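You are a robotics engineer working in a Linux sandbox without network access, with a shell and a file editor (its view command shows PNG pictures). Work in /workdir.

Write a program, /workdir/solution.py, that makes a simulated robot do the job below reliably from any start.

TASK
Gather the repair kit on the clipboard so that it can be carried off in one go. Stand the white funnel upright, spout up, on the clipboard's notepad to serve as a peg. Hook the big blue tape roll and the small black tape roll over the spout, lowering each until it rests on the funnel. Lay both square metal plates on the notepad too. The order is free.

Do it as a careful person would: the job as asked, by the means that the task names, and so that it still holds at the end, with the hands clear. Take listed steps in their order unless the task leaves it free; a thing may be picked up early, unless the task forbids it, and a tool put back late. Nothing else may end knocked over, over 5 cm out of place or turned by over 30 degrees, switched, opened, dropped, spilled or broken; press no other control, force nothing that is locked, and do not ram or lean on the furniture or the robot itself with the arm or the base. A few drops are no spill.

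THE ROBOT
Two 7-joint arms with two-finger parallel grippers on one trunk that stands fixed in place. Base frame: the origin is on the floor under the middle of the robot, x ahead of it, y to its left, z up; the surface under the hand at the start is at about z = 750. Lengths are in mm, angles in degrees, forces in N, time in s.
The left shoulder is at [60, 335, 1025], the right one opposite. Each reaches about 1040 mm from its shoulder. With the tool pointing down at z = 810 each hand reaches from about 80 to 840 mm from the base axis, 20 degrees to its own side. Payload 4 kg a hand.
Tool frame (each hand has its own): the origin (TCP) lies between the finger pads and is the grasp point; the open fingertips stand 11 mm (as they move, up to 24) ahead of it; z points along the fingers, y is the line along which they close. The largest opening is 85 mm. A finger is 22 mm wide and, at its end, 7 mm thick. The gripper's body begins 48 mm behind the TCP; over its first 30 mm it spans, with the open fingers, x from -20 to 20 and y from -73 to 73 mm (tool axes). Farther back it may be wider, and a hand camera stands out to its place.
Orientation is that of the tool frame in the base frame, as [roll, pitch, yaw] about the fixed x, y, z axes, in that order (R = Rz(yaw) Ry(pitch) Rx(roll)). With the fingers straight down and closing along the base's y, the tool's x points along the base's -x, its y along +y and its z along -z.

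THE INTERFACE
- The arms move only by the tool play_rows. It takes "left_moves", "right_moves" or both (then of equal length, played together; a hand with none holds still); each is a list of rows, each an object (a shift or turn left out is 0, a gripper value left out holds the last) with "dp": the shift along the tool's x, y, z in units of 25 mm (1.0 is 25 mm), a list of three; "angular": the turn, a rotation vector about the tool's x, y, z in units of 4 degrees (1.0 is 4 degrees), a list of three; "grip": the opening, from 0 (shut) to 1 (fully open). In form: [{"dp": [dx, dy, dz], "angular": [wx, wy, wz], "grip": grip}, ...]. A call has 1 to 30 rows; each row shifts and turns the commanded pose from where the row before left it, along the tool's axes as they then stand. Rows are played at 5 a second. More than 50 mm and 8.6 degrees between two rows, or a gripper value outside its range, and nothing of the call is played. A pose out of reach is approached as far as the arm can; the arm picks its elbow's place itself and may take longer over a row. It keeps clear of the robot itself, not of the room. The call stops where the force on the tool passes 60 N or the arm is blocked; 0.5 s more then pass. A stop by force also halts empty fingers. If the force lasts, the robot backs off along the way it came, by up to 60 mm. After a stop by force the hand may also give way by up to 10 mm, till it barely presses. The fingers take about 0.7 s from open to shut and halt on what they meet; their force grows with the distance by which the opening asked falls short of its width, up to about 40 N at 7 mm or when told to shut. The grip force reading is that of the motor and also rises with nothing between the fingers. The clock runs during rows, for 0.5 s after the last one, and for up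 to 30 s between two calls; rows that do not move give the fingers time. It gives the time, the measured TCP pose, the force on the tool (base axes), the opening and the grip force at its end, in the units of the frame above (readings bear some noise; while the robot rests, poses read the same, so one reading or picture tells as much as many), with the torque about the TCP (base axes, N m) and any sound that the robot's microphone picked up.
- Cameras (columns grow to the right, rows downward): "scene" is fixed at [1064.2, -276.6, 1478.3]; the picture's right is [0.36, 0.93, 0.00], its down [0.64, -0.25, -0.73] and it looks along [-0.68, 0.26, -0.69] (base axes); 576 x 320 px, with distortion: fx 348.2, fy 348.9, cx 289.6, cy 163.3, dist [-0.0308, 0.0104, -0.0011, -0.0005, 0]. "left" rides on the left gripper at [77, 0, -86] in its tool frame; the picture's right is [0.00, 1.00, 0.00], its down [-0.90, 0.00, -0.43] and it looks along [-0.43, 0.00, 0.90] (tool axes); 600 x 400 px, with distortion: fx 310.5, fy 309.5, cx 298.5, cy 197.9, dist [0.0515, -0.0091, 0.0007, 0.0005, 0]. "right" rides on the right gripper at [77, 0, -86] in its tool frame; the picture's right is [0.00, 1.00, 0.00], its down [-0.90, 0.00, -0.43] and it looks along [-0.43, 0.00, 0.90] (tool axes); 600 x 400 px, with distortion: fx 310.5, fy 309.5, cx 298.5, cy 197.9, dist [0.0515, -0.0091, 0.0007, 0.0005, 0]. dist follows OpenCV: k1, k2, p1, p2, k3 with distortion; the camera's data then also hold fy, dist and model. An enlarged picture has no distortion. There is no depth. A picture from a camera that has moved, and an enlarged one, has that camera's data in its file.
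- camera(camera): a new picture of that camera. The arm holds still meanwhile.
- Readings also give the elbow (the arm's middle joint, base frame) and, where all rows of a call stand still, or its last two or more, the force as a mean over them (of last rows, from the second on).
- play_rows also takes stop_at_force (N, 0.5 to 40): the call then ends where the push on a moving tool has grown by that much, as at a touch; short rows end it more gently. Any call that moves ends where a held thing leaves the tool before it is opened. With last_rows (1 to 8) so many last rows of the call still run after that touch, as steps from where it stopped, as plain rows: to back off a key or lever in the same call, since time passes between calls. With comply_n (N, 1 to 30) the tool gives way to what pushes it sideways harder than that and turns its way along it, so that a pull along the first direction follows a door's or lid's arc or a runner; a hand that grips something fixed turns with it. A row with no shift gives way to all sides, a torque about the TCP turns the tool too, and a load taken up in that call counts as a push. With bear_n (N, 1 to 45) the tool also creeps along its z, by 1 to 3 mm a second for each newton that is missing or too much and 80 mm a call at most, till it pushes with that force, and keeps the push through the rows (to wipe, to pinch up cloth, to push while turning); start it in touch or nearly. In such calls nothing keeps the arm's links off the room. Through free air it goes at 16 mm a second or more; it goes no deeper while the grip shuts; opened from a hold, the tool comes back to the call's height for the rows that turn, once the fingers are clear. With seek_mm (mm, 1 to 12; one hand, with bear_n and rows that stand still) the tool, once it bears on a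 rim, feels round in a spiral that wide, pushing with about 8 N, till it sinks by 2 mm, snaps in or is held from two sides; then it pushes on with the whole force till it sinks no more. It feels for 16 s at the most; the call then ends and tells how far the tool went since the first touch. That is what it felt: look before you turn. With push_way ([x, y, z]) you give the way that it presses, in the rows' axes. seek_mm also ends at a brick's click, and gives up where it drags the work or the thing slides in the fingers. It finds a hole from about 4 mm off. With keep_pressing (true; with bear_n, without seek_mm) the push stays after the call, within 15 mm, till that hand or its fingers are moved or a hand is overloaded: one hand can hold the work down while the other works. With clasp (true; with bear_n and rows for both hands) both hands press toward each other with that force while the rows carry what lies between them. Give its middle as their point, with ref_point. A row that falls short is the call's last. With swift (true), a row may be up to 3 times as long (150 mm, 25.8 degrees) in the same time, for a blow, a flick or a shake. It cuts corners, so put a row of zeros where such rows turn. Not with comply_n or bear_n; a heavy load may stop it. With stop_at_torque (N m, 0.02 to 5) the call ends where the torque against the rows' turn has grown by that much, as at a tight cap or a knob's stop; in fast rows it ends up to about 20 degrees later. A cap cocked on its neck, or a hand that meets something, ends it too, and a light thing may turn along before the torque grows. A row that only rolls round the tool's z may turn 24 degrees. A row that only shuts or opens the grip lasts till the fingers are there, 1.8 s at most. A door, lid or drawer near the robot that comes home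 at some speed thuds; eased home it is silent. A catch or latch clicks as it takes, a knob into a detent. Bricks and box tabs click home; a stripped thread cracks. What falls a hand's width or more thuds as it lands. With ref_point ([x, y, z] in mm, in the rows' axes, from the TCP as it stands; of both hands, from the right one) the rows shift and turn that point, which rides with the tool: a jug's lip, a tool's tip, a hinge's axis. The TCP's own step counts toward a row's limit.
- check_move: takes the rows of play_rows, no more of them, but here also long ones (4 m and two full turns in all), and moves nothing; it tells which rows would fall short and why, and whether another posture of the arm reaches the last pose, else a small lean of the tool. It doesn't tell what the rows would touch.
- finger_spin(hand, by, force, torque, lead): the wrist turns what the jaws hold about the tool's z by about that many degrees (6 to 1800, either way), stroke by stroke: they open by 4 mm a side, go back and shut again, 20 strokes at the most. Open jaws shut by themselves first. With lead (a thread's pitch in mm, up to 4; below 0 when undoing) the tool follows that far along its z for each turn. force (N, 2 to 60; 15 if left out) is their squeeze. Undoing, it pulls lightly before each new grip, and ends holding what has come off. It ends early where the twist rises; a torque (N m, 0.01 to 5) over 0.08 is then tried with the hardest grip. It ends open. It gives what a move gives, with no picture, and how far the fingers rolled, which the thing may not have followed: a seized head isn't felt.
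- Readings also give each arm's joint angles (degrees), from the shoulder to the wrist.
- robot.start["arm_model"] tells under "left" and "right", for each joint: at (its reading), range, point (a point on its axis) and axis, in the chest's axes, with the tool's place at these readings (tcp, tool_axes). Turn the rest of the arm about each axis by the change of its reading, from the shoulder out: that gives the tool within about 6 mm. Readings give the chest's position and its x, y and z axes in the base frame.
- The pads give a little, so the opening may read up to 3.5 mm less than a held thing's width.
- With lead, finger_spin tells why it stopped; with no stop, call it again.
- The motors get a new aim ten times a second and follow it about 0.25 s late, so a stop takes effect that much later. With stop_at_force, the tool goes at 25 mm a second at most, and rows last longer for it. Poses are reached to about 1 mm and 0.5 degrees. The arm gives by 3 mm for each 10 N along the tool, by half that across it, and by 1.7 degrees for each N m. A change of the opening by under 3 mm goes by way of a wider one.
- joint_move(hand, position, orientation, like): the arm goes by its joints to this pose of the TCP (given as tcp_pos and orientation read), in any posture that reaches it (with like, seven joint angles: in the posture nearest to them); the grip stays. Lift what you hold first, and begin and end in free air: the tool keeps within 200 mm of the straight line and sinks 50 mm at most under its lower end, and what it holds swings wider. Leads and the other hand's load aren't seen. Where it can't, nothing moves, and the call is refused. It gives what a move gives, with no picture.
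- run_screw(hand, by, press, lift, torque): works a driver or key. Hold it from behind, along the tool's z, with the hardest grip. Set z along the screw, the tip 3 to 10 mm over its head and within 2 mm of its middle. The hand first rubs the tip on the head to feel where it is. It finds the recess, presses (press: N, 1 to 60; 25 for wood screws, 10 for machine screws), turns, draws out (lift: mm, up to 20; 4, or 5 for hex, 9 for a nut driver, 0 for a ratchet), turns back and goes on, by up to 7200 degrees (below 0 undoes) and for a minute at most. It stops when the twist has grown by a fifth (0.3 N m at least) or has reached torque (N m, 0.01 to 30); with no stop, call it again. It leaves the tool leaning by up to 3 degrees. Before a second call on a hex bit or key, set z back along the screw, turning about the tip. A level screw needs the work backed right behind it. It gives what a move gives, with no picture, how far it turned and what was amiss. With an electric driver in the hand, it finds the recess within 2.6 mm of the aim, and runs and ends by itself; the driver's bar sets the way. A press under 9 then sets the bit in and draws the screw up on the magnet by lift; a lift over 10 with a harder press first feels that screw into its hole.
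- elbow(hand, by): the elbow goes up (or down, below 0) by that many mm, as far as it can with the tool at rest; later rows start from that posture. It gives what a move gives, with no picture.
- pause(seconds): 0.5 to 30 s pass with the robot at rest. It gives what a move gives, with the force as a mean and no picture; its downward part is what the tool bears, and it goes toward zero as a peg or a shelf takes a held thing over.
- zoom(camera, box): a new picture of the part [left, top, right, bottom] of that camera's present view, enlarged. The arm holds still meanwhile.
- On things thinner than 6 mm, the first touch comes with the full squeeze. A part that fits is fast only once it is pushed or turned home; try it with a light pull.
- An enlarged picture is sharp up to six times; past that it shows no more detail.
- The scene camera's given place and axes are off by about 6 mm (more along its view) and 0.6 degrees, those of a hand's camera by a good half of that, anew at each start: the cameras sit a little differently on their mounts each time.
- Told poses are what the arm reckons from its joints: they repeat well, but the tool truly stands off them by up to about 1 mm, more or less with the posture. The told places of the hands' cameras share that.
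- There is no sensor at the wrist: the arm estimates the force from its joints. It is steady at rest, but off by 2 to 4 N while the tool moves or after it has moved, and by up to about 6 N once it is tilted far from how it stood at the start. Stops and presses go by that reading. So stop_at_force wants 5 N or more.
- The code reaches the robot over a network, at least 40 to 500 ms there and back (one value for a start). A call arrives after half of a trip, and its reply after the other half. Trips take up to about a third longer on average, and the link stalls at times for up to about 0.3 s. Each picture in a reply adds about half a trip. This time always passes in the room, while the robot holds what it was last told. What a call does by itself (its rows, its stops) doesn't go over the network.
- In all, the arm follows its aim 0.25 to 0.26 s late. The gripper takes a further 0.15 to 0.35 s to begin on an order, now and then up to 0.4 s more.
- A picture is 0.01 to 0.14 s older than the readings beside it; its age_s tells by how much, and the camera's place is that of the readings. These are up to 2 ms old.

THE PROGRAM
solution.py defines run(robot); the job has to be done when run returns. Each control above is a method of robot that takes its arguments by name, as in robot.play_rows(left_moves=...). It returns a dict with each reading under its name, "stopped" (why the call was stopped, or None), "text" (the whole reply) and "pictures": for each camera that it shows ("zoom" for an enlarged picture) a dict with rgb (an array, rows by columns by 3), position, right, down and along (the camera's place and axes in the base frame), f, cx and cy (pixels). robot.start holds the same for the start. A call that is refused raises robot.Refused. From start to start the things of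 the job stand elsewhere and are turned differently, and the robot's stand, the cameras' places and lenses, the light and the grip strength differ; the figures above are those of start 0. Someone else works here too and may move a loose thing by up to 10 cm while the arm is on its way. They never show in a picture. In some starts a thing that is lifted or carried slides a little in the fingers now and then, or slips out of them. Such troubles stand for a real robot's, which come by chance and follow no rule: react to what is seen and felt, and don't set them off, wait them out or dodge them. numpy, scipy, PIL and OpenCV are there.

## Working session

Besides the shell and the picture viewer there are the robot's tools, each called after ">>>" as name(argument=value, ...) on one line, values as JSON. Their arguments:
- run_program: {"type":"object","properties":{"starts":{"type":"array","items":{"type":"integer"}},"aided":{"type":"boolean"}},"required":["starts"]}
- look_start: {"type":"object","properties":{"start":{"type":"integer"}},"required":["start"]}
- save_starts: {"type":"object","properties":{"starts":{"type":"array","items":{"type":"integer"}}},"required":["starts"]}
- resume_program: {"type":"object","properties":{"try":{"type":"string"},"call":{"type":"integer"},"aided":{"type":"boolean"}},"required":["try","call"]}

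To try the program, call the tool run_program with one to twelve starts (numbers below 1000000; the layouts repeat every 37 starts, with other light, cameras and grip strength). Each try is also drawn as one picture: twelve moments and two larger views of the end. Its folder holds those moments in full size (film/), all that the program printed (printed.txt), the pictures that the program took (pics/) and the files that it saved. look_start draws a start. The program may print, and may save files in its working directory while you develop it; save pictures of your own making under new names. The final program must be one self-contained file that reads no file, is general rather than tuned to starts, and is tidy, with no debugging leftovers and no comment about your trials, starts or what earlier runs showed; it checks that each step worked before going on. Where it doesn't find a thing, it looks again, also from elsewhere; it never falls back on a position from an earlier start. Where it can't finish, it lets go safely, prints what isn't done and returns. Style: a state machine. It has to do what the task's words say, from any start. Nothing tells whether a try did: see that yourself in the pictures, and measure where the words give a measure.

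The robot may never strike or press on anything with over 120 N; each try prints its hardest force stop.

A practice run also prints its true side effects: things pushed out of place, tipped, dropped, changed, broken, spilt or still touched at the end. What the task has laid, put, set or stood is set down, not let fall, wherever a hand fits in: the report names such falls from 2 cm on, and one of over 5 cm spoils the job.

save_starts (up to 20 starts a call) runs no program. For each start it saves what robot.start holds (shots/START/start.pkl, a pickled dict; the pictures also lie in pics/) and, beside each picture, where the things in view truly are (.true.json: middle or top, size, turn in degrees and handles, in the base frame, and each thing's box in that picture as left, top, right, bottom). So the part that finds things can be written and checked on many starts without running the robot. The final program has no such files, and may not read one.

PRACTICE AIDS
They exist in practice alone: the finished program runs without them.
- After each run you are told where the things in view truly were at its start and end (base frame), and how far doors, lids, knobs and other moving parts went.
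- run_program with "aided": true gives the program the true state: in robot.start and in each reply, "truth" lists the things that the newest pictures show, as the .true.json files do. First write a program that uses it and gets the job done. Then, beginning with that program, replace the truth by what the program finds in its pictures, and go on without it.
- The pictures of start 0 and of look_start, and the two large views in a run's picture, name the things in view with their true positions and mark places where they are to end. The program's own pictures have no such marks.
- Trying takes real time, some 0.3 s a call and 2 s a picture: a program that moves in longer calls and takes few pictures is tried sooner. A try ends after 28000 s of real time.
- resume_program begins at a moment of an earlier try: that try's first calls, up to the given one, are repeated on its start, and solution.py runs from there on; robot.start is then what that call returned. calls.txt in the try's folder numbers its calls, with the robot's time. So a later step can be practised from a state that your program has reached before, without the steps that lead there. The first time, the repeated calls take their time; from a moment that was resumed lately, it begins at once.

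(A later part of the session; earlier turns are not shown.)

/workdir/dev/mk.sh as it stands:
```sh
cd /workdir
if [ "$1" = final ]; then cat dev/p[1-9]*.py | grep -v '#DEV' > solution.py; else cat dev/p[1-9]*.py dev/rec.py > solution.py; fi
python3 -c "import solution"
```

>>> run_program(starts=[1005,1022], aided=true)

```text
start 1005: the program ran to its end; ended at 671 s after 334 calls; force stops 0; side effects: none; picture: runs/025_start1005/film.png
truly, at the start (base frame, mm): funnel middle [663.0, -248.0, 812.0], turned 107.0 degrees; notepad middle [438.0, -260.0, 760.0], turned 94.0 degrees; masking tape middle [354.0, 7.0, 762.0], turned -75.0 degrees; insulating tape middle [654.0, -106.0, 759.0], turned 10.0 degrees; adapter plate middle [517.0, 105.0, 757.0], turned -151.0 degrees; adapter plate middle [479.0, 261.0, 757.0], turned -128.0 degrees; clipboard clip middle [451.0, -394.0, 769.0], turned to -0.4 degrees (shut 0.0, open 45.0); clipboard middle [447.0, -275.0, 756.0], turned 92.0 degrees; lid middle [780.0, -280.0, 829.0], turned 90.0 degrees; sprinkle jar middle [780.0, -280.0, 791.0], turned 90.0 degrees; black air line middle [407.0, 304.0, 753.0]
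truly, at the end (base frame, mm): funnel middle [438.0, -283.0, 828.0], turned 99.0 degrees; notepad middle [438.0, -260.0, 760.0], turned 94.0 degrees; masking tape middle [440.0, -292.0, 812.0], turned -72.0 degrees; insulating tape middle [440.0, -293.0, 837.0], turned 12.0 degrees; adapter plate middle [480.0, -165.0, 773.0], turned -176.0 degrees; adapter plate middle [383.0, -172.0, 773.0], turned -87.0 degrees; grey data lead middle [521.0, -755.0, 752.0]; clipboard clip middle [451.0, -394.0, 769.0], turned to -0.4 degrees (shut 0.0, open 45.0); black air line middle [407.0, 304.0, 753.0]
truly, parts that move: clipboard clip turns from 0 (shut) to 45 (open) degrees: -0.4 at the start, -0.6 to -0.4 on the way, -0.4 at the end; spray bottle trigger turns from 0 (shut) to 20 (open) degrees: -0 at the start, -0 to -0 on the way, -0 at the end; dial turns from 0 (shut) to 355 (open) degrees: 0 at the start, 0 to 0 on the way, 0 at the end; kitchen scale tare button slides from 0 (shut) to 2 (open) mm: -0 at the start, -0 to -0 on the way, -0 at the end
FAKE funnel wrong
FAKE over
The repair kit is gathered on the clipboard.

start 1022: the program ran to its end; ended at 675 s after 333 calls; force stops 0; side effects: none; picture: runs/025_start1022/film.png
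truly, at the start (base frame, mm): funnel middle [674.0, -97.0, 812.0], turned -111.0 degrees; notepad middle [438.0, -210.0, 760.0], turned 94.0 degrees; masking tape middle [447.0, 46.0, 762.0], turned -122.0 degrees; insulating tape middle [583.0, 66.0, 759.0], turned 52.0 degrees; adapter plate middle [345.0, 200.0, 757.0], turned 98.0 degrees; adapter plate middle [506.0, 235.0, 757.0], turned -15.0 degrees; spray bottle trigger middle [787.0, 300.0, 975.0], turned to -0.0 degrees (shut 0.0, open 20.0); spray bottle middle [750.0, 300.0, 885.0], turned 180.0 degrees; black air line middle [405.0, 351.0, 753.0]; lid middle [830.0, 200.0, 958.0], turned 90.0 degrees; hex key middle [690.0, 120.0, 752.0], turned 100.0 degrees; lid middle [850.0, 100.0, 958.0], turned 90.0 degrees; chocolate mix bottle middle [830.0, 200.0, 856.0], turned 90.0 degrees; clipboard middle [447.0, -225.0, 756.0], turned 92.0 degrees; clipboard clip middle [451.0, -345.0, 769.0], turned to -0.4 degrees (shut 0.0, open 45.0); vanilla mix bottle middle [850.0, 100.0, 856.0], turned 90.0 degrees
truly, at the end (base frame, mm): funnel middle [437.0, -253.0, 828.0], turned -118.0 degrees; notepad middle [438.0, -210.0, 760.0], turned 93.0 degrees; masking tape middle [442.0, -244.0, 812.0], turned -123.0 degrees; insulating tape middle [442.0, -245.0, 837.0], turned 53.0 degrees; adapter plate middle [384.0, -124.0, 773.0], turned 94.0 degrees; adapter plate middle [483.0, -117.0, 773.0], turned 4.0 degrees; grey data lead middle [521.0, -705.0, 752.0]; black air line middle [405.0, 351.0, 753.0]; clipboard clip middle [451.0, -345.0, 769.0], turned to -0.4 degrees (shut 0.0, open 45.0)
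truly, parts that move: spray bottle trigger turns from 0 (shut) to 20 (open) degrees: -0 at the start, -0 to -0 on the way, -0 at the end; clipboard clip turns from 0 (shut) to 45 (open) degrees: -0.4 at the start, -0.4 to -0.4 on the way, -0.4 at the end; dial turns from 0 (shut) to 355 (open) degrees: 0 at the start, 0 to 0 on the way, 0 at the end
FAKE funnel wrong
FAKE over
The repair kit is gathered on the clipboard.
```

```bash
cd /workdir && sh dev/mk.sh final && cp solution.py dev/final_v2.py; awk 'length>120{print FILENAME": "FNR": "length}' solution.py; grep -n "DEV\|FAKE\|print(\|open(" solution.py; wc -l solution.py
```

```text
1218:                print(f"{state.name.lower()}: {trouble}")
1456:        print("Not done: " + "; ".join(undone) if undone else "The repair kit is gathered on the clipboard.")
1463 solution.py
```

>>> run_program(starts=[1028,1029,1030,1031,1032,1033,1034,1035,1036])

```text
start 1028: the program ran to its end; ended at 398 s after 191 calls; force stops 0; side effects: none; picture: runs/026_start1028/film.png
truly, at the start (base frame, mm): funnel middle [680.0, -98.0, 812.0], turned 169.0 degrees; notepad middle [438.0, -210.0, 760.0], turned 94.0 degrees; masking tape middle [429.0, 55.0, 762.0], turned 28.0 degrees; insulating tape middle [754.0, 22.0, 759.0], turned 15.0 degrees; adapter plate middle [345.0, 200.0, 757.0], turned 98.0 degrees; adapter plate middle [540.0, 263.0, 757.0], turned -25.0 degrees; spray bottle trigger middle [787.0, 300.0, 975.0], turned to -0.0 degrees (shut 0.0, open 20.0); lid middle [830.0, 200.0, 958.0], turned 90.0 degrees; spray bottle middle [750.0, 300.0, 885.0], turned -180.0 degrees; clipboard middle [447.0, -225.0, 756.0], turned 92.0 degrees; hex key middle [690.0, 120.0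, 752.0], turned 100.0 degrees; black air line middle [406.0, 352.0, 753.0]; lid middle [850.0, 100.0, 958.0], turned 90.0 degrees; clipboard clip middle [451.0, -344.0, 769.0], turned to -0.4 degrees (shut 0.0, open 45.0); chocolate mix bottle middle [830.0, 200.0, 856.0], turned 90.0 degrees; vanilla mix bottle middle [850.0, 100.0, 856.0], turned 90.0 degrees
truly, at the end (base frame, mm): funnel middle [425.0, -244.0, 828.0], turned 163.0 degrees; notepad middle [438.0, -210.0, 760.0], turned 94.0 degrees; masking tape middle [436.0, -247.0, 812.0], turned 23.0 degrees; insulating tape middle [434.0, -246.0, 837.0], turned 14.0 degrees; adapter plate middle [485.0, -114.0, 773.0], turned -176.0 degrees; adapter plate middle [385.0, -119.0, 773.0], turned 4.0 degrees; grey data lead middle [521.0, -705.0, 752.0]; black air line middle [406.0, 352.0, 753.0]; clipboard clip middle [451.0, -344.0, 769.0], turned to -0.4 degrees (shut 0.0, open 45.0)
truly, parts that move: spray bottle trigger turns from 0 (shut) to 20 (open) degrees: -0 at the start, -0 to -0 on the way, -0 at the end; clipboard clip turns from 0 (shut) to 45 (open) degrees: -0.4 at the start, -0.6 to -0.4 on the way, -0.4 at the end; dial turns from 0 (shut) to 355 (open) degrees: 0 at the start, 0 to 0 on the way, 0 at the end
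approach: the blue tape roll is not where it was expected
The repair kit is gathered on the clipboard.

start 1029: the program ran to its end; ended at 408 s after 193 calls; force stops 0; side effects: none; picture: runs/026_start1029/film.png
truly, at the start (base frame, mm): funnel middle [624.0, -205.0, 812.0], turned -21.0 degrees; notepad middle [388.0, -310.0, 760.0], turned 94.0 degrees; masking tape middle [399.0, -49.0, 762.0], turned 95.0 degrees; insulating tape middle [525.0, 39.0, 759.0], turned -105.0 degrees; adapter plate middle [344.0, 93.0, 757.0], turned 31.0 degrees; adapter plate middle [488.0, 177.0, 757.0], turned -176.0 degrees; lid middle [730.0, -330.0, 829.0], turned 90.0 degrees; clipboard clip middle [401.0, -444.0, 769.0], turned to -0.4 degrees (shut 0.0, open 45.0); clipboard middle [397.0, -325.0, 756.0], turned 92.0 degrees; sprinkle jar middle [730.0, -330.0, 791.0], turned 90.0 degrees; spray bottle trigger middle [737.0, 200.0, 975.0], turned to -0.0 degrees (shut 0.0, open 20.0); lid middle [780.0, 100.0, 958.0], turned 90.0 degrees; spray bottle middle [700.0, 200.0, 885.0], turned -180.0 degrees; lid middle [800.0, 0.0, 958.0], turned 90.0 degrees; hex key middle [640.0, 20.0, 752.0], turned 100.0 degrees; black air line middle [355.0, 255.0, 753.0]
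truly, at the end (base frame, mm): funnel middle [402.0, -350.0, 828.0], turned -27.0 degrees; notepad middle [388.0, -310.0, 760.0], turned 94.0 degrees; masking tape middle [392.0, -345.0, 811.0], turned 95.0 degrees; insulating tape middle [393.0, -345.0, 837.0], turned -105.0 degrees; adapter plate middle [430.0, -215.0, 773.0], turned 3.0 degrees; adapter plate middle [334.0, -221.0, 773.0], turned -176.0 degrees; clipboard clip middle [401.0, -444.0, 769.0], turned to -0.4 degrees (shut 0.0, open 45.0); grey data lead middle [471.0, -805.0, 752.0]
truly, parts that move: clipboard clip turns from 0 (shut) to 45 (open) degrees: -0.4 at the start, -0.6 to -0.4 on the way, -0.4 at the end; spray bottle trigger turns from 0 (shut) to 20 (open) degrees: -0 at the start, -0 to -0 on the way, -0 at the end; dial turns from 0 (shut) to 355 (open) degrees: 0 at the start, 0 to 0 on the way, 0 at the end
approach: the blue tape roll is not where it was expected
The repair kit is gathered on the clipboard.

start 1030: the program ran to its end; ended at 395 s after 193 calls; force stops 0; side effects: none; picture: runs/026_start1030/film.png
truly, at the start (base frame, mm): funnel middle [685.0, -119.0, 812.0], turned -119.0 degrees; notepad middle [438.0, -260.0, 760.0], turned 94.0 degrees; masking tape middle [512.0, -19.0, 762.0], turned -76.0 degrees; insulating tape middle [605.0, 156.0, 759.0], turned -174.0 degrees; adapter plate middle [456.0, 142.0, 757.0], turned -102.0 degrees; adapter plate middle [331.0, 165.0, 760.0], turned -94.0 degrees; clipboard middle [447.0, -275.0, 756.0], turned 92.0 degrees; clipboard clip middle [451.0, -394.0, 769.0], turned to -0.4 degrees (shut 0.0, open 45.0); black air line middle [405.0, 301.0, 753.0]; spray bottle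 middle [750.0, 250.0, 885.0], turned -180.0 degrees; hex key middle [690.0, 70.0, 752.0], turned 100.0 degrees; lid middle [850.0, 50.0, 958.0], turned 90.0 degrees
truly, at the end (base frame, mm): funnel middle [436.0, -307.0, 828.0], turned -125.0 degrees; notepad middle [438.0, -260.0, 760.0], turned 94.0 degrees; masking tape middle [442.0, -298.0, 812.0], turned -72.0 degrees; insulating tape middle [442.0, -298.0, 837.0], turned -174.0 degrees; adapter plate middle [480.0, -165.0, 773.0], turned -176.0 degrees; adapter plate middle [384.0, -169.0, 773.0], turned -87.0 degrees; grey data lead middle [521.0, -755.0, 752.0]; clipboard clip middle [451.0, -394.0, 769.0], turned to -0.4 degrees (shut 0.0, open 45.0); black air line middle [405.0, 301.0, 753.0]
truly, parts that move: clipboard clip turns from 0 (shut) to 45 (open) degrees: -0.4 at the start, -0.6 to -0.4 on the way, -0.4 at the end; dial turns from 0 (shut) to 355 (open) degrees: 0 at the start, 0 to 0 on the way, 0 at the end; spray bottle trigger turns from 0 (shut) to 20 (open) degrees: -0 at the start, -0 to -0 on the way, -0 at the end
approach: the blue tape roll is not where it was expected
The repair kit is gathered on the clipboard.

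start 1031: the program ran to its end; ended at 341 s after 165 calls; force stops 0; side effects: none; picture: runs/026_start1031/film.png
truly, at the start (base frame, mm): funnel middle [756.0, -130.0, 812.0], turned -16.0 degrees; notepad middle [488.0, -310.0, 760.0], turned 94.0 degrees; masking tape middle [480.0, -70.0, 762.0], turned 90.0 degrees; insulating tape middle [662.0, 91.0, 759.0], turned -141.0 degrees; adapter plate middle [422.0, 58.0, 757.0], turned 72.0 degrees; adapter plate middle [529.0, 194.0, 757.0], turned 156.0 degrees; clipboard middle [497.0, -325.0, 756.0], turned 92.0 degrees; clipboard clip middle [501.0, -444.0, 769.0], turned to -0.4 degrees (shut 0.0, open 45.0); lid middle [830.0, -330.0, 829.0], turned 90.0 degrees; black air line middle [455.0, 252.0, 753.0]
truly, at the end (base frame, mm): funnel middle [495.0, -351.0, 828.0], turned -23.0 degrees; notepad middle [488.0, -310.0, 760.0], turned 94.0 degrees; masking tape middle [488.0, -347.0, 811.0], turned 95.0 degrees; insulating tape middle [487.0, -347.0, 837.0], turned -143.0 degrees; adapter plate middle [534.0, -215.0, 773.0], turned 3.0 degrees; adapter plate middle [434.0, -221.0, 773.0], turned -176.0 degrees; clipboard clip middle [501.0, -444.0, 769.0], turned to -0.4 degrees (shut 0.0, open 45.0); grey data lead middle [571.0, -805.0, 752.0]
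truly, parts that move: clipboard clip turns from 0 (shut) to 45 (open) degrees: -0.4 at the start, -0.6 to -0.4 on the way, -0.4 at the end; spray bottle trigger turns from 0 (shut) to 20 (open) degrees: -0 at the start, -0 to -0 on the way, -0 at the end; syrup pump slides from 0 (shut) to 13 (open) mm: -0 at the start, -0 to -0 on the way, -0 at the end
The repair kit is gathered on the clipboard.

start 1032: the program ran to its end; ended at 336 s after 166 calls; force stops 0; side effects: none; picture: runs/026_start1032/film.png
truly, at the start (base frame, mm): funnel middle [693.0, -217.0, 812.0], turned -9.0 degrees; notepad middle [438.0, -310.0, 760.0], turned 94.0 degrees; masking tape middle [348.0, -66.0, 762.0], turned -164.0 degrees; insulating tape middle [746.0, -81.0, 759.0], turned -137.0 degrees; adapter plate middle [491.0, -28.0, 757.0], turned -143.0 degrees; adapter plate middle [501.0, 107.0, 757.0], turned 22.0 degrees; clipboard middle [447.0, -325.0, 756.0], turned 92.0 degrees; clipboard clip middle [451.0, -444.0, 769.0], turned to -0.4 degrees (shut 0.0, open 45.0); spray bottle trigger middle [787.0, 200.0, 975.0], turned to -0.0 degrees (shut 0.0, open 20.0); black air line middle [405.0, 252.0, 753.0]; lid middle [830.0, 100.0, 958.0], turned 90.0 degrees; spray bottle middle [750.0, 200.0, 885.0], turned -180.0 degrees; lid middle [780.0, -330.0, 829.0], turned 90.0 degrees; lid middle [850.0, 0.0, 958.0], turned 90.0 degrees; hex key middle [690.0, 20.0, 752.0], turned 100.0 degrees; sprinkle jar middle [780.0, -330.0, 791.0], turned 90.0 degrees
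truly, at the end (base frame, mm): funnel middle [455.0, -353.0, 828.0], turned -16.0 degrees; notepad middle [438.0, -310.0, 760.0], turned 94.0 degrees; masking tape middle [443.0, -348.0, 812.0], turned -162.0 degrees; insulating tape middle [445.0, -350.0, 837.0], turned -136.0 degrees; adapter plate middle [384.0, -220.0, 773.0], turned -177.0 degrees; adapter plate middle [485.0, -214.0, 773.0], turned 4.0 degrees; clipboard clip middle [451.0, -444.0, 769.0], turned to -0.4 degrees (shut 0.0, open 45.0); grey data lead middle [521.0, -805.0, 752.0]
truly, parts that move: clipboard clip turns from 0 (shut) to 45 (open) degrees: -0.4 at the start, -0.4 to -0.4 on the way, -0.4 at the end; spray bottle trigger turns from 0 (shut) to 20 (open) degrees: -0 at the start, -0 to -0 on the way, -0 at the end; dial turns from 0 (shut) to 355 (open) degrees: 0 at the start, 0 to 0 on the way, 0 at the end
The repair kit is gathered on the clipboard.

start 1033: the program ran to its end; ended at 352 s after 167 calls; force stops 0; side effects: none; picture: runs/026_start1033/film.png
truly, at the start (base frame, mm): funnel middle [715.0, -95.0, 812.0], turned 70.0 degrees; notepad middle [438.0, -210.0, 760.0], turned 94.0 degrees; masking tape middle [530.0, 173.0, 762.0], turned 157.0 degrees; insulating tape middle [613.0, 48.0, 759.0], turned 100.0 degrees; adapter plate middle [340.0, 25.0, 757.0], turned 180.0 degrees; adapter plate middle [344.0, 184.0, 757.0], turned -12.0 degrees; clipboard middle [447.0, -225.0, 756.0], turned 92.0 degrees; clipboard clip middle [451.0, -344.0, 769.0], turned to -0.4 degrees (shut 0.0, open 45.0); black air line middle [405.0, 352.0, 753.0]; spray bottle trigger middle [787.0, 300.0, 975.0], turned to -0.0 degrees (shut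 0.0, open 20.0); lid middle [830.0, 200.0, 958.0], turned 90.0 degrees; spray bottle middle [750.0, 300.0, 885.0], turned -180.0 degrees; hex key middle [690.0, 120.0, 752.0], turned 100.0 degrees; lid middle [780.0, -230.0, 829.0], turned 90.0 degrees; lid middle [850.0, 100.0, 958.0], turned 90.0 degrees
truly, at the end (base frame, mm): funnel middle [445.0, -238.0, 828.0], turned 62.0 degrees; notepad middle [438.0, -210.0, 760.0], turned 94.0 degrees; masking tape middle [441.0, -247.0, 812.0], turned 160.0 degrees; insulating tape middle [440.0, -247.0, 837.0], turned 94.0 degrees; adapter plate middle [485.0, -115.0, 773.0], turned -176.0 degrees; adapter plate middle [386.0, -120.0, 773.0], turned 4.0 degrees; grey data lead middle [521.0, -705.0, 752.0]; black air line middle [405.0, 352.0, 753.0]; clipboard clip middle [451.0, -344.0, 769.0], turned to -0.4 degrees (shut 0.0, open 45.0)
truly, parts that move: clipboard clip turns from 0 (shut) to 45 (open) degrees: -0.4 at the start, -0.4 to -0.4 on the way, -0.4 at the end; spray bottle trigger turns from 0 (shut) to 20 (open) degrees: -0 at the start, -0 to -0 on the way, -0 at the end; dial turns from 0 (shut) to 355 (open) degrees: 0 at the start, 0 to 0 on the way, 0 at the end
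The repair kit is gathered on the clipboard.

start 1034: the program ran to its end; ended at 367 s after 188 calls; force stops 0; side effects: none; picture: runs/026_start1034/film.png
truly, at the start (base frame, mm): funnel middle [757.0, -20.0, 812.0], turned 102.0 degrees; notepad middle [488.0, -210.0, 760.0], turned 94.0 degrees; masking tape middle [509.0, 43.0, 762.0], turned 5.0 degrees; insulating tape middle [631.0, 75.0, 759.0], turned -162.0 degrees; adapter plate middle [484.0, 184.0, 757.0], turned -141.0 degrees; adapter plate middle [615.0, 271.0, 757.0], turned 176.0 degrees; clipboard middle [497.0, -225.0, 756.0], turned 92.0 degrees; black air line middle [455.0, 352.0, 753.0]; clipboard clip middle [501.0, -344.0, 769.0], turned to -0.4 degrees (shut 0.0, open 45.0); spray bottle trigger middle [837.0, 300.0, 975.0], turned to -0.0 degrees (shut 0.0, open 20.0); spray bottle middle [800.0, 300.0, 885.0], turned -180.0 degrees; lid middle [830.0, -230.0, 829.0], turned 90.0 degrees; sprinkle jar middle [830.0, -230.0, 791.0], turned 90.0 degrees; lid middle [880.0, 200.0, 958.0], turned 90.0 degrees; hex key middle [740.0, 120.0, 752.0], turned 100.0 degrees; chocolate mix bottle middle [880.0, 200.0, 856.0], turned 90.0 degrees
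truly, at the end (base frame, mm): funnel middle [495.0, -241.0, 828.0], turned 94.0 degrees; notepad middle [488.0, -210.0, 760.0], turned 94.0 degrees; masking tape middle [496.0, -251.0, 811.0], turned 4.0 degrees; insulating tape middle [496.0, -251.0, 837.0], turned -162.0 degrees; adapter plate middle [534.0, -115.0, 773.0], turned -176.0 degrees; adapter plate middle [433.0, -121.0, 773.0], turned -177.0 degrees; grey data lead middle [571.0, -705.0, 752.0]; black air line middle [455.0, 352.0, 753.0]
truly, parts that move: clipboard clip turns from 0 (shut) to 45 (open) degrees: -0.4 at the start, -0.6 to -0.4 on the way, -0.4 at the end; spray bottle trigger turns from 0 (shut) to 20 (open) degrees: -0 at the start, -0 to -0 on the way, -0 at the end; dial turns from 0 (shut) to 355 (open) degrees: 0 at the start, 0 to 0 on the way, 0 at the end
approach: the funnel is not where it was expected
The repair kit is gathered on the clipboard.

start 1035: the program ran to its end; ended at 383 s after 201 calls; force stops 0; side effects: none; picture: runs/026_start1035/film.png
truly, at the start (base frame, mm): funnel middle [670.0, -191.0, 812.0], turned 91.0 degrees; notepad middle [438.0, -260.0, 760.0], turned 94.0 degrees; masking tape middle [569.0, 13.0, 762.0], turned 69.0 degrees; insulating tape middle [605.0, 149.0, 759.0], turned 162.0 degrees; adapter plate middle [355.0, 5.0, 757.0], turned 47.0 degrees; adapter plate middle [423.0, 299.0, 761.0], turned -34.0 degrees; clipboard clip middle [451.0, -394.0, 769.0], turned to -0.4 degrees (shut 0.0, open 45.0); clipboard middle [447.0, -275.0, 756.0], turned 92.0 degrees; black air line middle [405.0, 302.0, 753.0]; lid middle [780.0, -280.0, 829.0], turned 90.0 degrees; spray bottle middle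 [750.0, 250.0, 885.0], turned -180.0 degrees; hex key middle [690.0, 70.0, 752.0], turned 100.0 degrees; sprinkle jar middle [780.0, -280.0, 791.0], turned 90.0 degrees
truly, at the end (base frame, mm): funnel middle [468.0, -296.0, 828.0], turned 88.0 degrees; notepad middle [438.0, -260.0, 760.0], turned 94.0 degrees; masking tape middle [469.0, -307.0, 813.0], turned 73.0 degrees; insulating tape middle [468.0, -305.0, 837.0], turned 157.0 degrees; adapter plate middle [481.0, -165.0, 773.0], turned 4.0 degrees; adapter plate middle [384.0, -172.0, 773.0], turned 4.0 degrees; grey data lead middle [521.0, -755.0, 752.0]; clipboard clip middle [451.0, -394.0, 769.0], turned to -0.4 degrees (shut 0.0, open 45.0); black air line middle [405.0, 302.0, 753.0]
truly, parts that move: clipboard clip turns from 0 (shut) to 45 (open) degrees: -0.4 at the start, -0.4 to -0.4 on the way, -0.4 at the end; spray bottle trigger turns from 0 (shut) to 20 (open) degrees: -0 at the start, -0 to -0 on the way, -0 at the end; dial turns from 0 (shut) to 355 (open) degrees: 0 at the start, 0 to 0 on the way, 0 at the end
carry: stopped in row 10 (left hand): the held thing left the tool; the commanded pose is now the measured one
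verify: the funnel is not where it was expected
The repair kit is gathered on the clipboard.

start 1036: the program ran to its end; ended at 387 s after 202 calls; force stops 0; side effects: none; picture: runs/026_start1036/film.png
truly, at the start (base frame, mm): funnel middle [676.0, -129.0, 812.0], turned -159.0 degrees; notepad middle [438.0, -260.0, 760.0], turned 94.0 degrees; masking tape middle [356.0, -9.0, 762.0], turned 138.0 degrees; insulating tape middle [656.0, 162.0, 759.0], turned 179.0 degrees; adapter plate middle [345.0, 150.0, 757.0], turned 98.0 degrees; adapter plate middle [461.0, 185.0, 757.0], turned 119.0 degrees; clipboard middle [447.0, -275.0, 756.0], turned 92.0 degrees; clipboard clip middle [451.0, -394.0, 769.0], turned to -0.4 degrees (shut 0.0, open 45.0); lid middle [780.0, -280.0, 829.0], turned 90.0 degrees; spray bottle trigger middle [787.0, 250.0, 975.0], turned to -0.0 degrees (shut 0.0, open 20.0); black air line middle [405.0, 302.0, 753.0]; sprinkle jar middle [780.0, -280.0, 791.0], turned 90.0 degrees; lid middle [830.0, 150.0, 958.0], turned 90.0 degrees; spray bottle middle [750.0, 250.0, 885.0], turned -180.0 degrees; hex key middle [690.0, 70.0, 752.0], turned 100.0 degrees; lid middle [850.0, 50.0, 958.0], turned 90.0 degrees
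truly, at the end (base frame, mm): funnel middle [430.0, -303.0, 828.0], turned -166.0 degrees; notepad middle [438.0, -260.0, 760.0], turned 94.0 degrees; masking tape middle [439.0, -299.0, 812.0], turned 140.0 degrees; insulating tape middle [439.0, -301.0, 837.0], turned -179.0 degrees; adapter plate middle [383.0, -170.0, 773.0], turned 93.0 degrees; adapter plate middle [485.0, -165.0, 773.0], turned -176.0 degrees; grey data lead middle [521.0, -755.0, 752.0]; clipboard clip middle [451.0, -394.0, 769.0], turned to -0.4 degrees (shut 0.0, open 45.0); black air line middle [405.0, 302.0, 753.0]
truly, parts that move: clipboard clip turns from 0 (shut) to 45 (open) degrees: -0.4 at the start, -0.6 to -0.4 on the way, -0.4 at the end; spray bottle trigger turns from 0 (shut) to 20 (open) degrees: -0 at the start, -0 to -0 on the way, -0 at the end; dial turns from 0 (shut) to 355 (open) degrees: 0 at the start, 0 to 0 on the way, 0 at the end
carry: stopped in row 10 (left hand): the held thing left the tool; the commanded pose is now the measured one
The repair kit is gathered on the clipboard.
```

```bash
cd /workdir && cat > dev/before.py <<'E'
# the last close pictures before each survey of a run; the cross marks nothing, the grasp point is mid-picture
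import sys,glob,os,json,cv2,numpy as np
rows=[]
for d in sys.argv[1:]:
    F=[f[:-5] for f in sorted(glob.glob(d+'/pics/*.json'))[3:]]
    n=[int(os.path.basename(f)[:3]) for f in F]
    pair=[(i+1<len(n) and n[i+1]==n[i]+1) or (i and n[i-1]==n[i]-1) for i in range(len(n))]
    ks=[i for i in range(len(F)-1) if not pair[i] and pair[i+1]][:-1]
    t=[]
    for i in [j for k in ks for j in (k-1,k)][:6]:
        im=cv2.resize(cv2.imread(F[i]+'.png'),(240,160),interpolation=cv2.INTER_AREA); cv2.putText(im,d[-4:]+' '+os.path.basename(F[i])[:5],(4,14),0,.5,(0,255,255),1); t.append(im)
    rows.append(t)
w=max(map(len,rows)); cv2.imwrite('/tmp/before.png',np.vstack([np.hstack(t+[t[0]*0]*(w-len(t))) for t in rows]))
E
python3 dev/before.py runs/026_start{1028,1029,1030,1034,1035,1036}
```

```text
(no output)
```

View /tmp/before.png

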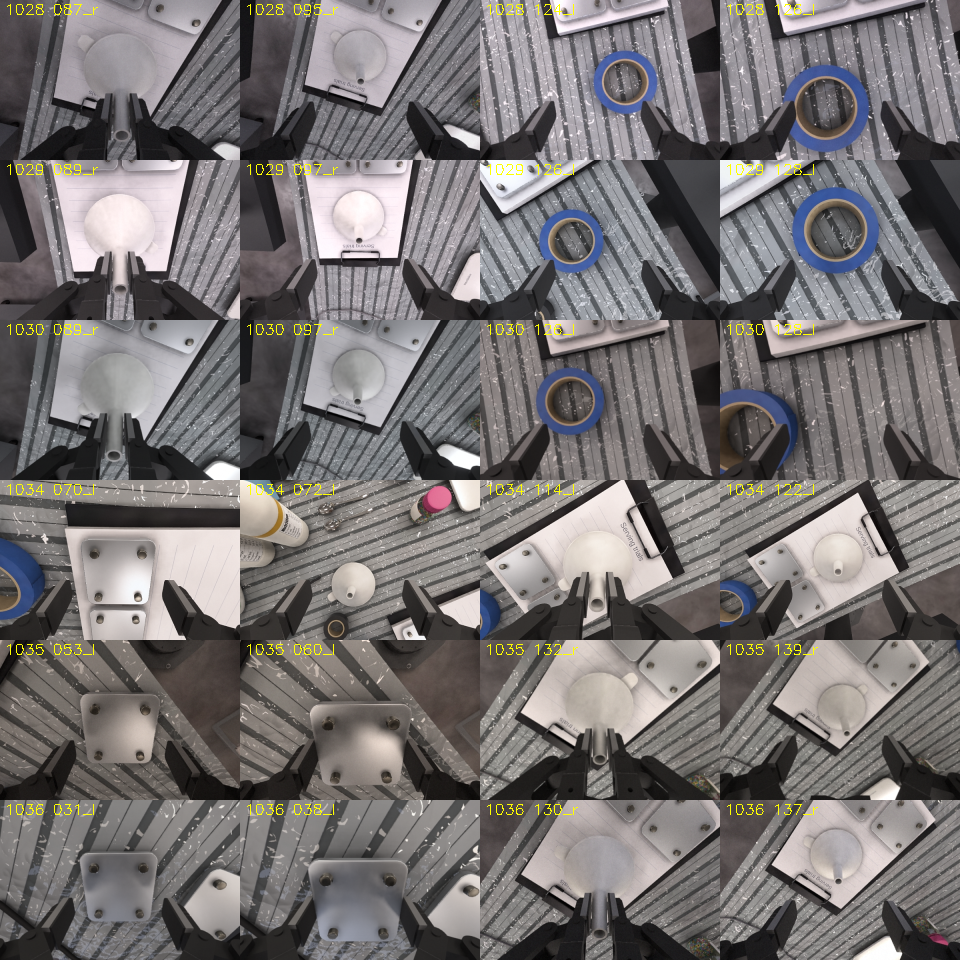

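>>> run_program(starts=[1037,1038,1039,1040,1041,1042,1043,1044,1045])

```text
start 1037: the program ran to its end; ended at 353 s after 166 calls; force stops 0; side effects: none; picture: runs/027_start1037/film.png
truly, at the start (base frame, mm): funnel middle [691.0, -136.0, 812.0], turned -123.0 degrees; notepad middle [438.0, -260.0, 760.0], turned 94.0 degrees; masking tape middle [427.0, 10.0, 762.0], turned 150.0 degrees; insulating tape middle [623.0, 81.0, 759.0], turned -109.0 degrees; adapter plate middle [345.0, 150.0, 757.0], turned 98.0 degrees; adapter plate middle [440.0, 270.0, 757.0], turned -88.0 degrees; clipboard middle [447.0, -275.0, 756.0], turned 92.0 degrees; clipboard clip middle [451.0, -395.0, 769.0], turned to -0.4 degrees (shut 0.0, open 45.0); spray bottle trigger middle [787.0, 250.0, 975.0], turned to -0.0 degrees (shut 0.0, open 20.0); spray bottle middle [750.0, 250.0, 885.0], turned 180.0 degrees; lid middle [830.0, 150.0, 958.0], turned 90.0 degrees
truly, at the end (base frame, mm): funnel middle [436.0, -303.0, 828.0], turned -130.0 degrees; notepad middle [438.0, -260.0, 760.0], turned 94.0 degrees; masking tape middle [442.0, -296.0, 812.0], turned 152.0 degrees; insulating tape middle [442.0, -296.0, 837.0], turned -109.0 degrees; adapter plate middle [483.0, -163.0, 773.0], turned 93.0 degrees; adapter plate middle [383.0, -172.0, 773.0], turned -87.0 degrees; grey data lead middle [521.0, -755.0, 752.0]; clipboard clip middle [451.0, -395.0, 769.0], turned to -0.4 degrees (shut 0.0, open 45.0)
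truly, parts that move: clipboard clip turns from 0 (shut) to 45 (open) degrees: -0.4 at the start, -0.6 to -0.4 on the way, -0.4 at the end; spray bottle trigger turns from 0 (shut) to 20 (open) degrees: -0 at the start, -0 to -0 on the way, -0 at the end; dial turns from 0 (shut) to 355 (open) degrees: 0 at the start, 0 to 0 on the way, 0 at the end
The repair kit is gathered on the clipboard.

start 1038: the program ran to its end; ended at 715 s after 311 calls; force stops 0; side effects: none; picture: runs/027_start1038/film.png
truly, at the start (base frame, mm): funnel middle [606.0, -212.0, 812.0], turned 80.0 degrees; notepad middle [388.0, -260.0, 760.0], turned 94.0 degrees; masking tape middle [499.0, 13.0, 762.0], turned -74.0 degrees; insulating tape middle [677.0, -24.0, 759.0], turned -136.0 degrees; adapter plate middle [363.0, 112.0, 757.0], turned -95.0 degrees; adapter plate middle [493.0, 173.0, 757.0], turned -22.0 degrees; clipboard clip middle [401.0, -394.0, 769.0], turned to -0.4 degrees (shut 0.0, open 45.0); spray bottle trigger middle [737.0, 250.0, 975.0], turned to -0.0 degrees (shut 0.0, open 20.0); lid middle [780.0, 150.0, 958.0], turned 90.0 degrees; clipboard middle [397.0, -275.0, 756.0], turned 92.0 degrees; lid middle [730.0, -280.0, 829.0], turned 90.0 degrees; lid middle [800.0, 50.0, 958.0], turned 90.0 degrees; spray bottle middle [700.0, 250.0, 885.0], turned -180.0 degrees; sprinkle jar middle [730.0, -280.0, 791.0], turned 90.0 degrees; hex key middle [640.0, 70.0, 752.0], turned 100.0 degrees; black air line middle [355.0, 301.0, 753.0]
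truly, at the end (base frame, mm): funnel middle [395.0, -289.0, 828.0], turned 72.0 degrees; notepad middle [388.0, -260.0, 760.0], turned 94.0 degrees; masking tape middle [392.0, -298.0, 811.0], turned -78.0 degrees; insulating tape middle [392.0, -298.0, 837.0], turned -141.0 degrees; adapter plate middle [333.0, -172.0, 773.0], turned -87.0 degrees; adapter plate middle [435.0, -165.0, 773.0], turned 4.0 degrees; grey data lead middle [471.0, -755.0, 752.0]; clipboard clip middle [401.0, -394.0, 769.0], turned to -0.4 degrees (shut 0.0, open 45.0); black air line middle [355.0, 301.0, 753.0]
truly, parts that move: clipboard clip turns from 0 (shut) to 45 (open) degrees: -0.4 at the start, -0.4 to -0.4 on the way, -0.4 at the end; spray bottle trigger turns from 0 (shut) to 20 (open) degrees: -0 at the start, -0 to -0 on the way, -0 at the end; dial turns from 0 (shut) to 355 (open) degrees: 0 at the start, 0 to 0 on the way, 0 at the end
grasp: stopped in row 4 (left hand): the held thing left the tool; the commanded pose is now the measured one
recover: stopped in row 3 (left hand): the held thing left the tool; the commanded pose is now the measured one
approach: the plate is not where it was expected
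carry: stopped in row 10 (right hand): the held thing left the tool; the commanded pose is now the measured one
lower: the blue tape roll did not come to rest in its place
The repair kit is gathered on the clipboard.

start 1039: the program ran to its end; ended at 554 s after 233 calls; force stops 0; side effects: none; picture: runs/027_start1039/film.png
truly, at the start (base frame, mm): funnel middle [685.0, -195.0, 812.0], turned -10.0 degrees; notepad middle [438.0, -310.0, 760.0], turned 94.0 degrees; masking tape middle [430.0, -70.0, 762.0], turned 90.0 degrees; insulating tape middle [599.0, 104.0, 759.0], turned -110.0 degrees; adapter plate middle [392.0, 60.0, 757.0], turned 51.0 degrees; adapter plate middle [350.0, 187.0, 757.0], turned 80.0 degrees; black air line middle [396.0, 253.0, 753.0]; spray bottle trigger middle [787.0, 200.0, 975.0], turned to -0.0 degrees (shut 0.0, open 20.0); spray bottle middle [750.0, 200.0, 885.0], turned -180.0 degrees; clipboard middle [447.0, -325.0, 756.0], turned 92.0 degrees; lid middle [830.0, 100.0, 958.0], turned 90.0 degrees; hex key middle [690.0, 20.0, 752.0], turned 100.0 degrees; clipboard clip middle [451.0, -444.0, 769.0], turned to -0.4 degrees (shut 0.0, open 45.0); lid middle [850.0, 0.0, 958.0], turned 90.0 degrees; chocolate mix bottle middle [830.0, 100.0, 856.0], turned 90.0 degrees
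truly, at the end (base frame, mm): funnel middle [448.0, -346.0, 828.0], turned -18.0 degrees; notepad middle [438.0, -310.0, 760.0], turned 94.0 degrees; masking tape middle [440.0, -344.0, 812.0], turned 92.0 degrees; insulating tape middle [439.0, -343.0, 837.0], turned -113.0 degrees; adapter plate middle [385.0, -220.0, 773.0], turned 4.0 degrees; adapter plate middle [482.0, -212.0, 773.0], turned 93.0 degrees; clipboard clip middle [451.0, -444.0, 769.0], turned to -0.4 degrees (shut 0.0, open 45.0); grey data lead middle [521.0, -805.0, 752.0]
truly, parts that move: spray bottle trigger turns from 0 (shut) to 20 (open) degrees: -0 at the start, -0 to -0 on the way, -0 at the end; clipboard clip turns from 0 (shut) to 45 (open) degrees: -0.4 at the start, -0.6 to -0.4 on the way, -0.4 at the end; dial turns from 0 (shut) to 355 (open) degrees: 0 at the start, 0 to 0 on the way, 0 at the end
carry: stopped in row 8 (left hand): the held thing left the tool; the commanded pose is now the measured one
grasp: stopped in row 4 (left hand): the held thing left the tool; the commanded pose is now the measured one
The repair kit is gathered on the clipboard.

start 1040: the program ran to its end; ended at 491 s after 237 calls; force stops 0; side effects: none; picture: runs/027_start1040/film.png
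truly, at the start (base frame, mm): funnel middle [694.0, -69.0, 812.0], turned -12.0 degrees; notepad middle [438.0, -260.0, 760.0], turned 94.0 degrees; masking tape middle [557.0, 117.0, 762.0], turned 159.0 degrees; insulating tape middle [570.0, 0.0, 759.0], turned 90.0 degrees; adapter plate middle [360.0, 92.0, 757.0], turned 134.0 degrees; adapter plate middle [469.0, 197.0, 757.0], turned -162.0 degrees; black air line middle [405.0, 305.0, 753.0]; clipboard middle [447.0, -275.0, 756.0], turned 92.0 degrees; spray bottle trigger middle [787.0, 250.0, 975.0], turned to -0.0 degrees (shut 0.0, open 20.0); clipboard clip middle [451.0, -394.0, 769.0], turned to -0.4 degrees (shut 0.0, open 45.0); spray bottle middle [750.0, 250.0, 885.0], turned -180.0 degrees; hex key middle [690.0, 70.0, 752.0], turned 100.0 degrees; lid middle [830.0, 150.0, 958.0], turned 90.0 degrees; lid middle [850.0, 50.0, 958.0], turned 90.0 degrees; chocolate mix bottle middle [830.0, 150.0, 856.0], turned 90.0 degrees
truly, at the end (base frame, mm): funnel middle [451.0, -299.0, 828.0], turned -18.0 degrees; notepad middle [438.0, -260.0, 760.0], turned 94.0 degrees; masking tape middle [441.0, -295.0, 811.0], turned 161.0 degrees; insulating tape middle [441.0, -296.0, 837.0], turned 94.0 degrees; adapter plate middle [484.0, -164.0, 773.0], turned -176.0 degrees; adapter plate middle [384.0, -171.0, 773.0], turned -177.0 degrees; grey data lead middle [521.0, -755.0, 752.0]; clipboard clip middle [451.0, -394.0, 769.0], turned to -0.4 degrees (shut 0.0, open 45.0); black air line middle [405.0, 305.0, 753.0]
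truly, parts that move: spray bottle trigger turns from 0 (shut) to 20 (open) degrees: -0 at the start, -0 to -0 on the way, -0 at the end; clipboard clip turns from 0 (shut) to 45 (open) degrees: -0.4 at the start, -0.6 to -0.4 on the way, -0.4 at the end; dial turns from 0 (shut) to 355 (open) degrees: 0 at the start, 0 to 0 on the way, 0 at the end
carry: stopped in row 9 (left hand): the held thing left the tool; the commanded pose is now the measured one
carry: stopped in row 10 (left hand): the held thing left the tool; the commanded pose is now the measured one
The repair kit is gathered on the clipboard.

start 1041: the program ran to its end; ended at 362 s after 168 calls; force stops 0; side effects: none; picture: runs/027_start1041/film.png
truly, at the start (base frame, mm): funnel middle [715.0, -128.0, 812.0], turned 47.0 degrees; notepad middle [438.0, -260.0, 760.0], turned 94.0 degrees; masking tape middle [344.0, -14.0, 762.0], turned -178.0 degrees; insulating tape middle [578.0, 139.0, 759.0], turned 172.0 degrees; adapter plate middle [389.0, 128.0, 757.0], turned 89.0 degrees; adapter plate middle [366.0, 276.0, 757.0], turned -49.0 degrees; clipboard middle [447.0, -275.0, 756.0], turned 92.0 degrees; clipboard clip middle [451.0, -394.0, 769.0], turned to -0.4 degrees (shut 0.0, open 45.0); lid middle [780.0, -280.0, 829.0], turned 90.0 degrees; spray bottle trigger middle [787.0, 250.0, 975.0], turned to -0.0 degrees (shut 0.0, open 20.0); black air line middle [406.0, 302.0, 753.0]; sprinkle jar middle [780.0, -280.0, 791.0], turned 90.0 degrees; lid middle [830.0, 150.0, 958.0], turned 90.0 degrees; spray bottle middle [750.0, 250.0, 885.0], turned -180.0 degrees
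truly, at the end (base frame, mm): funnel middle [453.0, -289.0, 828.0], turned 39.0 degrees; notepad middle [438.0, -260.0, 760.0], turned 94.0 degrees; masking tape middle [445.0, -295.0, 811.0], turned -174.0 degrees; insulating tape middle [446.0, -295.0, 837.0], turned 173.0 degrees; adapter plate middle [481.0, -165.0, 773.0], turned 93.0 degrees; adapter plate middle [383.0, -168.0, 773.0], turned -86.0 degrees; grey data lead middle [521.0, -755.0, 752.0]; clipboard clip middle [451.0, -394.0, 769.0], turned to -0.4 degrees (shut 0.0, open 45.0); black air line middle [406.0, 302.0, 753.0]
truly, parts that move: clipboard clip turns from 0 (shut) to 45 (open) degrees: -0.4 at the start, -0.4 to -0.4 on the way, -0.4 at the end; spray bottle trigger turns from 0 (shut) to 20 (open) degrees: -0 at the start, -0 to -0 on the way, -0 at the end; dial turns from 0 (shut) to 355 (open) degrees: 0 at the start, 0 to 0 on the way, 0 at the end
The repair kit is gathered on the clipboard.

start 1042: the program ran to its end; ended at 332 s after 167 calls; force stops 0; side effects: none; picture: runs/027_start1042/film.png
truly, at the start (base frame, mm): funnel middle [663.0, -248.0, 812.0], turned 107.0 degrees; notepad middle [438.0, -260.0, 760.0], turned 94.0 degrees; masking tape middle [354.0, 7.0, 762.0], turned -75.0 degrees; insulating tape middle [654.0, -106.0, 759.0], turned 10.0 degrees; adapter plate middle [517.0, 105.0, 757.0], turned -151.0 degrees; adapter plate middle [479.0, 261.0, 757.0], turned -128.0 degrees; lid middle [830.0, 150.0, 958.0], turned 90.0 degrees; clipboard clip middle [451.0, -394.0, 769.0], turned to -0.4 degrees (shut 0.0, open 45.0); spray bottle trigger middle [787.0, 250.0, 975.0], turned to -0.0 degrees (shut 0.0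, open 20.0); clipboard middle [447.0, -275.0, 756.0], turned 92.0 degrees; hex key middle [690.0, 70.0, 752.0], turned 100.0 degrees; lid middle [850.0, 50.0, 958.0], turned 90.0 degrees; spray bottle middle [750.0, 250.0, 885.0], turned -180.0 degrees; chocolate mix bottle middle [830.0, 150.0, 856.0], turned 90.0 degrees; vanilla mix bottle middle [850.0, 50.0, 856.0], turned 90.0 degrees; black air line middle [407.0, 304.0, 753.0]
truly, at the end (base frame, mm): funnel middle [440.0, -288.0, 828.0], turned 99.0 degrees; notepad middle [438.0, -260.0, 760.0], turned 94.0 degrees; masking tape middle [441.0, -298.0, 812.0], turned -73.0 degrees; insulating tape middle [442.0, -299.0, 837.0], turned 10.0 degrees; adapter plate middle [482.0, -165.0, 773.0], turned -177.0 degrees; adapter plate middle [384.0, -172.0, 773.0], turned -86.0 degrees; grey data lead middle [521.0, -755.0, 752.0]; clipboard clip middle [451.0, -394.0, 769.0], turned to -0.4 degrees (shut 0.0, open 45.0); black air line middle [407.0, 304.0, 753.0]
truly, parts that move: clipboard clip turns from 0 (shut) to 45 (open) degrees: -0.4 at the start, -0.6 to -0.4 on the way, -0.4 at the end; spray bottle trigger turns from 0 (shut) to 20 (open) degrees: -0 at the start, -0 to -0 on the way, -0 at the end; dial turns from 0 (shut) to 355 (open) degrees: 0 at the start, 0 to 0 on the way, 0 at the end; kitchen scale tare button slides from 0 (shut) to 2 (open) mm: -0 at the start, -0 to -0 on the way, -0 at the end
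The repair kit is gathered on the clipboard.

start 1043: the program ran to its end; ended at 455 s after 218 calls; force stops 0; side effects: none; picture: runs/027_start1043/film.png
truly, at the start (base frame, mm): funnel middle [640.0, -160.0, 812.0], turned -91.0 degrees; notepad middle [438.0, -260.0, 760.0], turned 94.0 degrees; masking tape middle [426.0, 3.0, 762.0], turned 31.0 degrees; insulating tape middle [620.0, -12.0, 759.0], turned -173.0 degrees; adapter plate middle [345.0, 150.0, 757.0], turned 98.0 degrees; adapter plate middle [463.0, 180.0, 757.0], turned -154.0 degrees; clipboard middle [447.0, -275.0, 756.0], turned 92.0 degrees; clipboard clip middle [451.0, -394.0, 769.0], turned to -0.4 degrees (shut 0.0, open 45.0); lid middle [780.0, -280.0, 829.0], turned 90.0 degrees; black air line middle [405.0, 302.0, 753.0]; sprinkle jar middle [780.0, -280.0, 791.0], turned 90.0 degrees; spray bottle middle [750.0, 250.0, 885.0], turned -180.0 degrees; hex key middle [690.0, 70.0, 752.0], turned 100.0 degrees
truly, at the end (base frame, mm): funnel middle [450.0, -310.0, 828.0], turned -91.0 degrees; notepad middle [438.0, -260.0, 760.0], turned 94.0 degrees; masking tape middle [450.0, -299.0, 811.0], turned 32.0 degrees; insulating tape middle [450.0, -300.0, 837.0], turned -174.0 degrees; adapter plate middle [485.0, -177.0, 773.0], turned -177.0 degrees; adapter plate middle [384.0, -171.0, 773.0], turned -176.0 degrees; grey data lead middle [521.0, -755.0, 752.0]; clipboard clip middle [451.0, -394.0, 769.0], turned to -0.4 degrees (shut 0.0, open 45.0); black air line middle [405.0, 302.0, 753.0]
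truly, parts that move: clipboard clip turns from 0 (shut) to 45 (open) degrees: -0.4 at the start, -0.6 to -0.4 on the way, -0.4 at the end; dial turns from 0 (shut) to 355 (open) degrees: 0 at the start, 0 to 0 on the way, 0 at the end; spray bottle trigger turns from 0 (shut) to 20 (open) degrees: -0 at the start, -0 to -0 on the way, -0 at the end
carry: stopped in row 17 (left hand): the held thing left the tool; the commanded pose is now the measured one
carry: the plate has left the fingers
recover: stopped in row 2 (left hand): the held thing left the tool; the commanded pose is now the measured one
The repair kit is gathered on the clipboard.

start 1044: the program ran to its end; ended at 501 s after 240 calls; force stops 0; side effects: none; picture: runs/027_start1044/film.png
truly, at the start (base frame, mm): funnel middle [650.0, -337.0, 812.0], turned -84.0 degrees; notepad middle [438.0, -260.0, 760.0], turned 94.0 degrees; masking tape middle [363.0, 20.0, 762.0], turned 179.0 degrees; insulating tape middle [761.0, -14.0, 759.0], turned 95.0 degrees; adapter plate middle [383.0, 151.0, 757.0], turned 92.0 degrees; adapter plate middle [590.0, 292.0, 758.0], turned 16.0 degrees; clipboard middle [447.0, -275.0, 756.0], turned 92.0 degrees; clipboard clip middle [451.0, -394.0, 769.0], turned to -0.4 degrees (shut 0.0, open 45.0); lid middle [830.0, 150.0, 958.0], turned 90.0 degrees; spray bottle trigger middle [787.0, 250.0, 975.0], turned to -0.0 degrees (shut 0.0, open 20.0); lid middle [850.0, 50.0, 958.0], turned 90.0 degrees; hex key middle [690.0, 70.0, 752.0], turned 100.0 degrees; spray bottle middle [750.0, 250.0, 885.0], turned -180.0 degrees; lid middle [780.0, -280.0, 829.0], turned 90.0 degrees; chocolate mix bottle middle [830.0,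 150.0, 856.0], turned 90.0 degrees; vanilla mix bottle middle [850.0, 50.0, 856.0], turned 90.0 degrees
truly, at the end (base frame, mm): funnel middle [439.0, -309.0, 828.0], turned -92.0 degrees; notepad middle [438.0, -260.0, 760.0], turned 94.0 degrees; masking tape middle [441.0, -299.0, 811.0], turned 180.0 degrees; insulating tape middle [440.0, -299.0, 837.0], turned 94.0 degrees; adapter plate middle [381.0, -171.0, 773.0], turned 4.0 degrees; adapter plate middle [484.0, -165.0, 773.0], turned 3.0 degrees; grey data lead middle [521.0, -755.0, 752.0]; clipboard clip middle [451.0, -394.0, 769.0], turned to -0.4 degrees (shut 0.0, open 45.0); black air line middle [405.0, 302.0, 753.0]
truly, parts that move: clipboard clip turns from 0 (shut) to 45 (open) degrees: -0.4 at the start, -0.6 to -0.4 on the way, -0.4 at the end; spray bottle trigger turns from 0 (shut) to 20 (open) degrees: -0 at the start, -0 to -0 on the way, -0 at the end; dial turns from 0 (shut) to 355 (open) degrees: 0 at the start, 0 to 0 on the way, 0 at the end
carry: stopped in row 24 (right hand): the held thing left the tool; the commanded pose is now the measured one
carry: stopped in row 7 (right hand): the held thing left the tool; the commanded pose is now the measured one
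The repair kit is gathered on the clipboard.

start 1045: the program ran to its end; ended at 324 s after 167 calls; force stops 0; side effects: none; picture: runs/027_start1045/film.png
truly, at the start (base frame, mm): funnel middle [610.0, -120.0, 812.0], turned -178.0 degrees; notepad middle [388.0, -260.0, 760.0], turned 94.0 degrees; masking tape middle [343.0, 25.0, 762.0], turned -179.0 degrees; insulating tape middle [544.0, 65.0, 759.0], turned 56.0 degrees; adapter plate middle [332.0, 141.0, 757.0], turned -1.0 degrees; adapter plate middle [370.0, 209.0, 764.0], turned 162.0 degrees; spray bottle trigger middle [737.0, 250.0, 975.0], turned to -0.0 degrees (shut 0.0, open 20.0); clipboard middle [397.0, -275.0, 756.0], turned 92.0 degrees; black air line middle [356.0, 302.0, 753.0]; spray bottle middle [700.0, 250.0, 885.0], turned 180.0 degrees; lid middle [780.0, 150.0, 958.0], turned 90.0 degrees; clipboard clip middle [401.0, -395.0, 769.0], turned to -0.4 degrees (shut 0.0, open 45.0); hex key middle [640.0, 70.0, 752.0], turned 100.0 degrees; lid middle [800.0, 50.0, 958.0], turned 90.0 degrees; chocolate mix bottle middle [780.0, 150.0, 856.0], turned 90.0 degrees; lid middle [730.0, -280.0, 829.0], turned 90.0 degrees
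truly, at the end (base frame, mm): funnel middle [381.0, -301.0, 828.0], turned 176.0 degrees; notepad middle [388.0, -260.0, 760.0], turned 93.0 degrees; masking tape middle [391.0, -302.0, 812.0], turned -162.0 degrees; insulating tape middle [391.0, -301.0, 837.0], turned 56.0 degrees; adapter plate middle [335.0, -171.0, 773.0], turned 3.0 degrees; adapter plate middle [436.0, -164.0, 773.0], turned -177.0 degrees; grey data lead middle [471.0, -755.0, 752.0]; clipboard clip middle [401.0, -395.0, 769.0], turned to -0.4 degrees (shut 0.0, open 45.0); black air line middle [356.0, 302.0, 753.0]
truly, parts that move: spray bottle trigger turns from 0 (shut) to 20 (open) degrees: -0 at the start, -0 to -0 on the way, -0 at the end; clipboard clip turns from 0 (shut) to 45 (open) degrees: -0.4 at the start, -0.4 to -0.4 on the way, -0.4 at the end; dial turns from 0 (shut) to 355 (open) degrees: 0 at the start, 0 to 0 on the way, 0 at the end; kitchen scale tare button slides from 0 (shut) to 2 (open) mm: -0 at the start, -0 to -0 on the way, -0 at the end
The repair kit is gathered on the clipboard.
```

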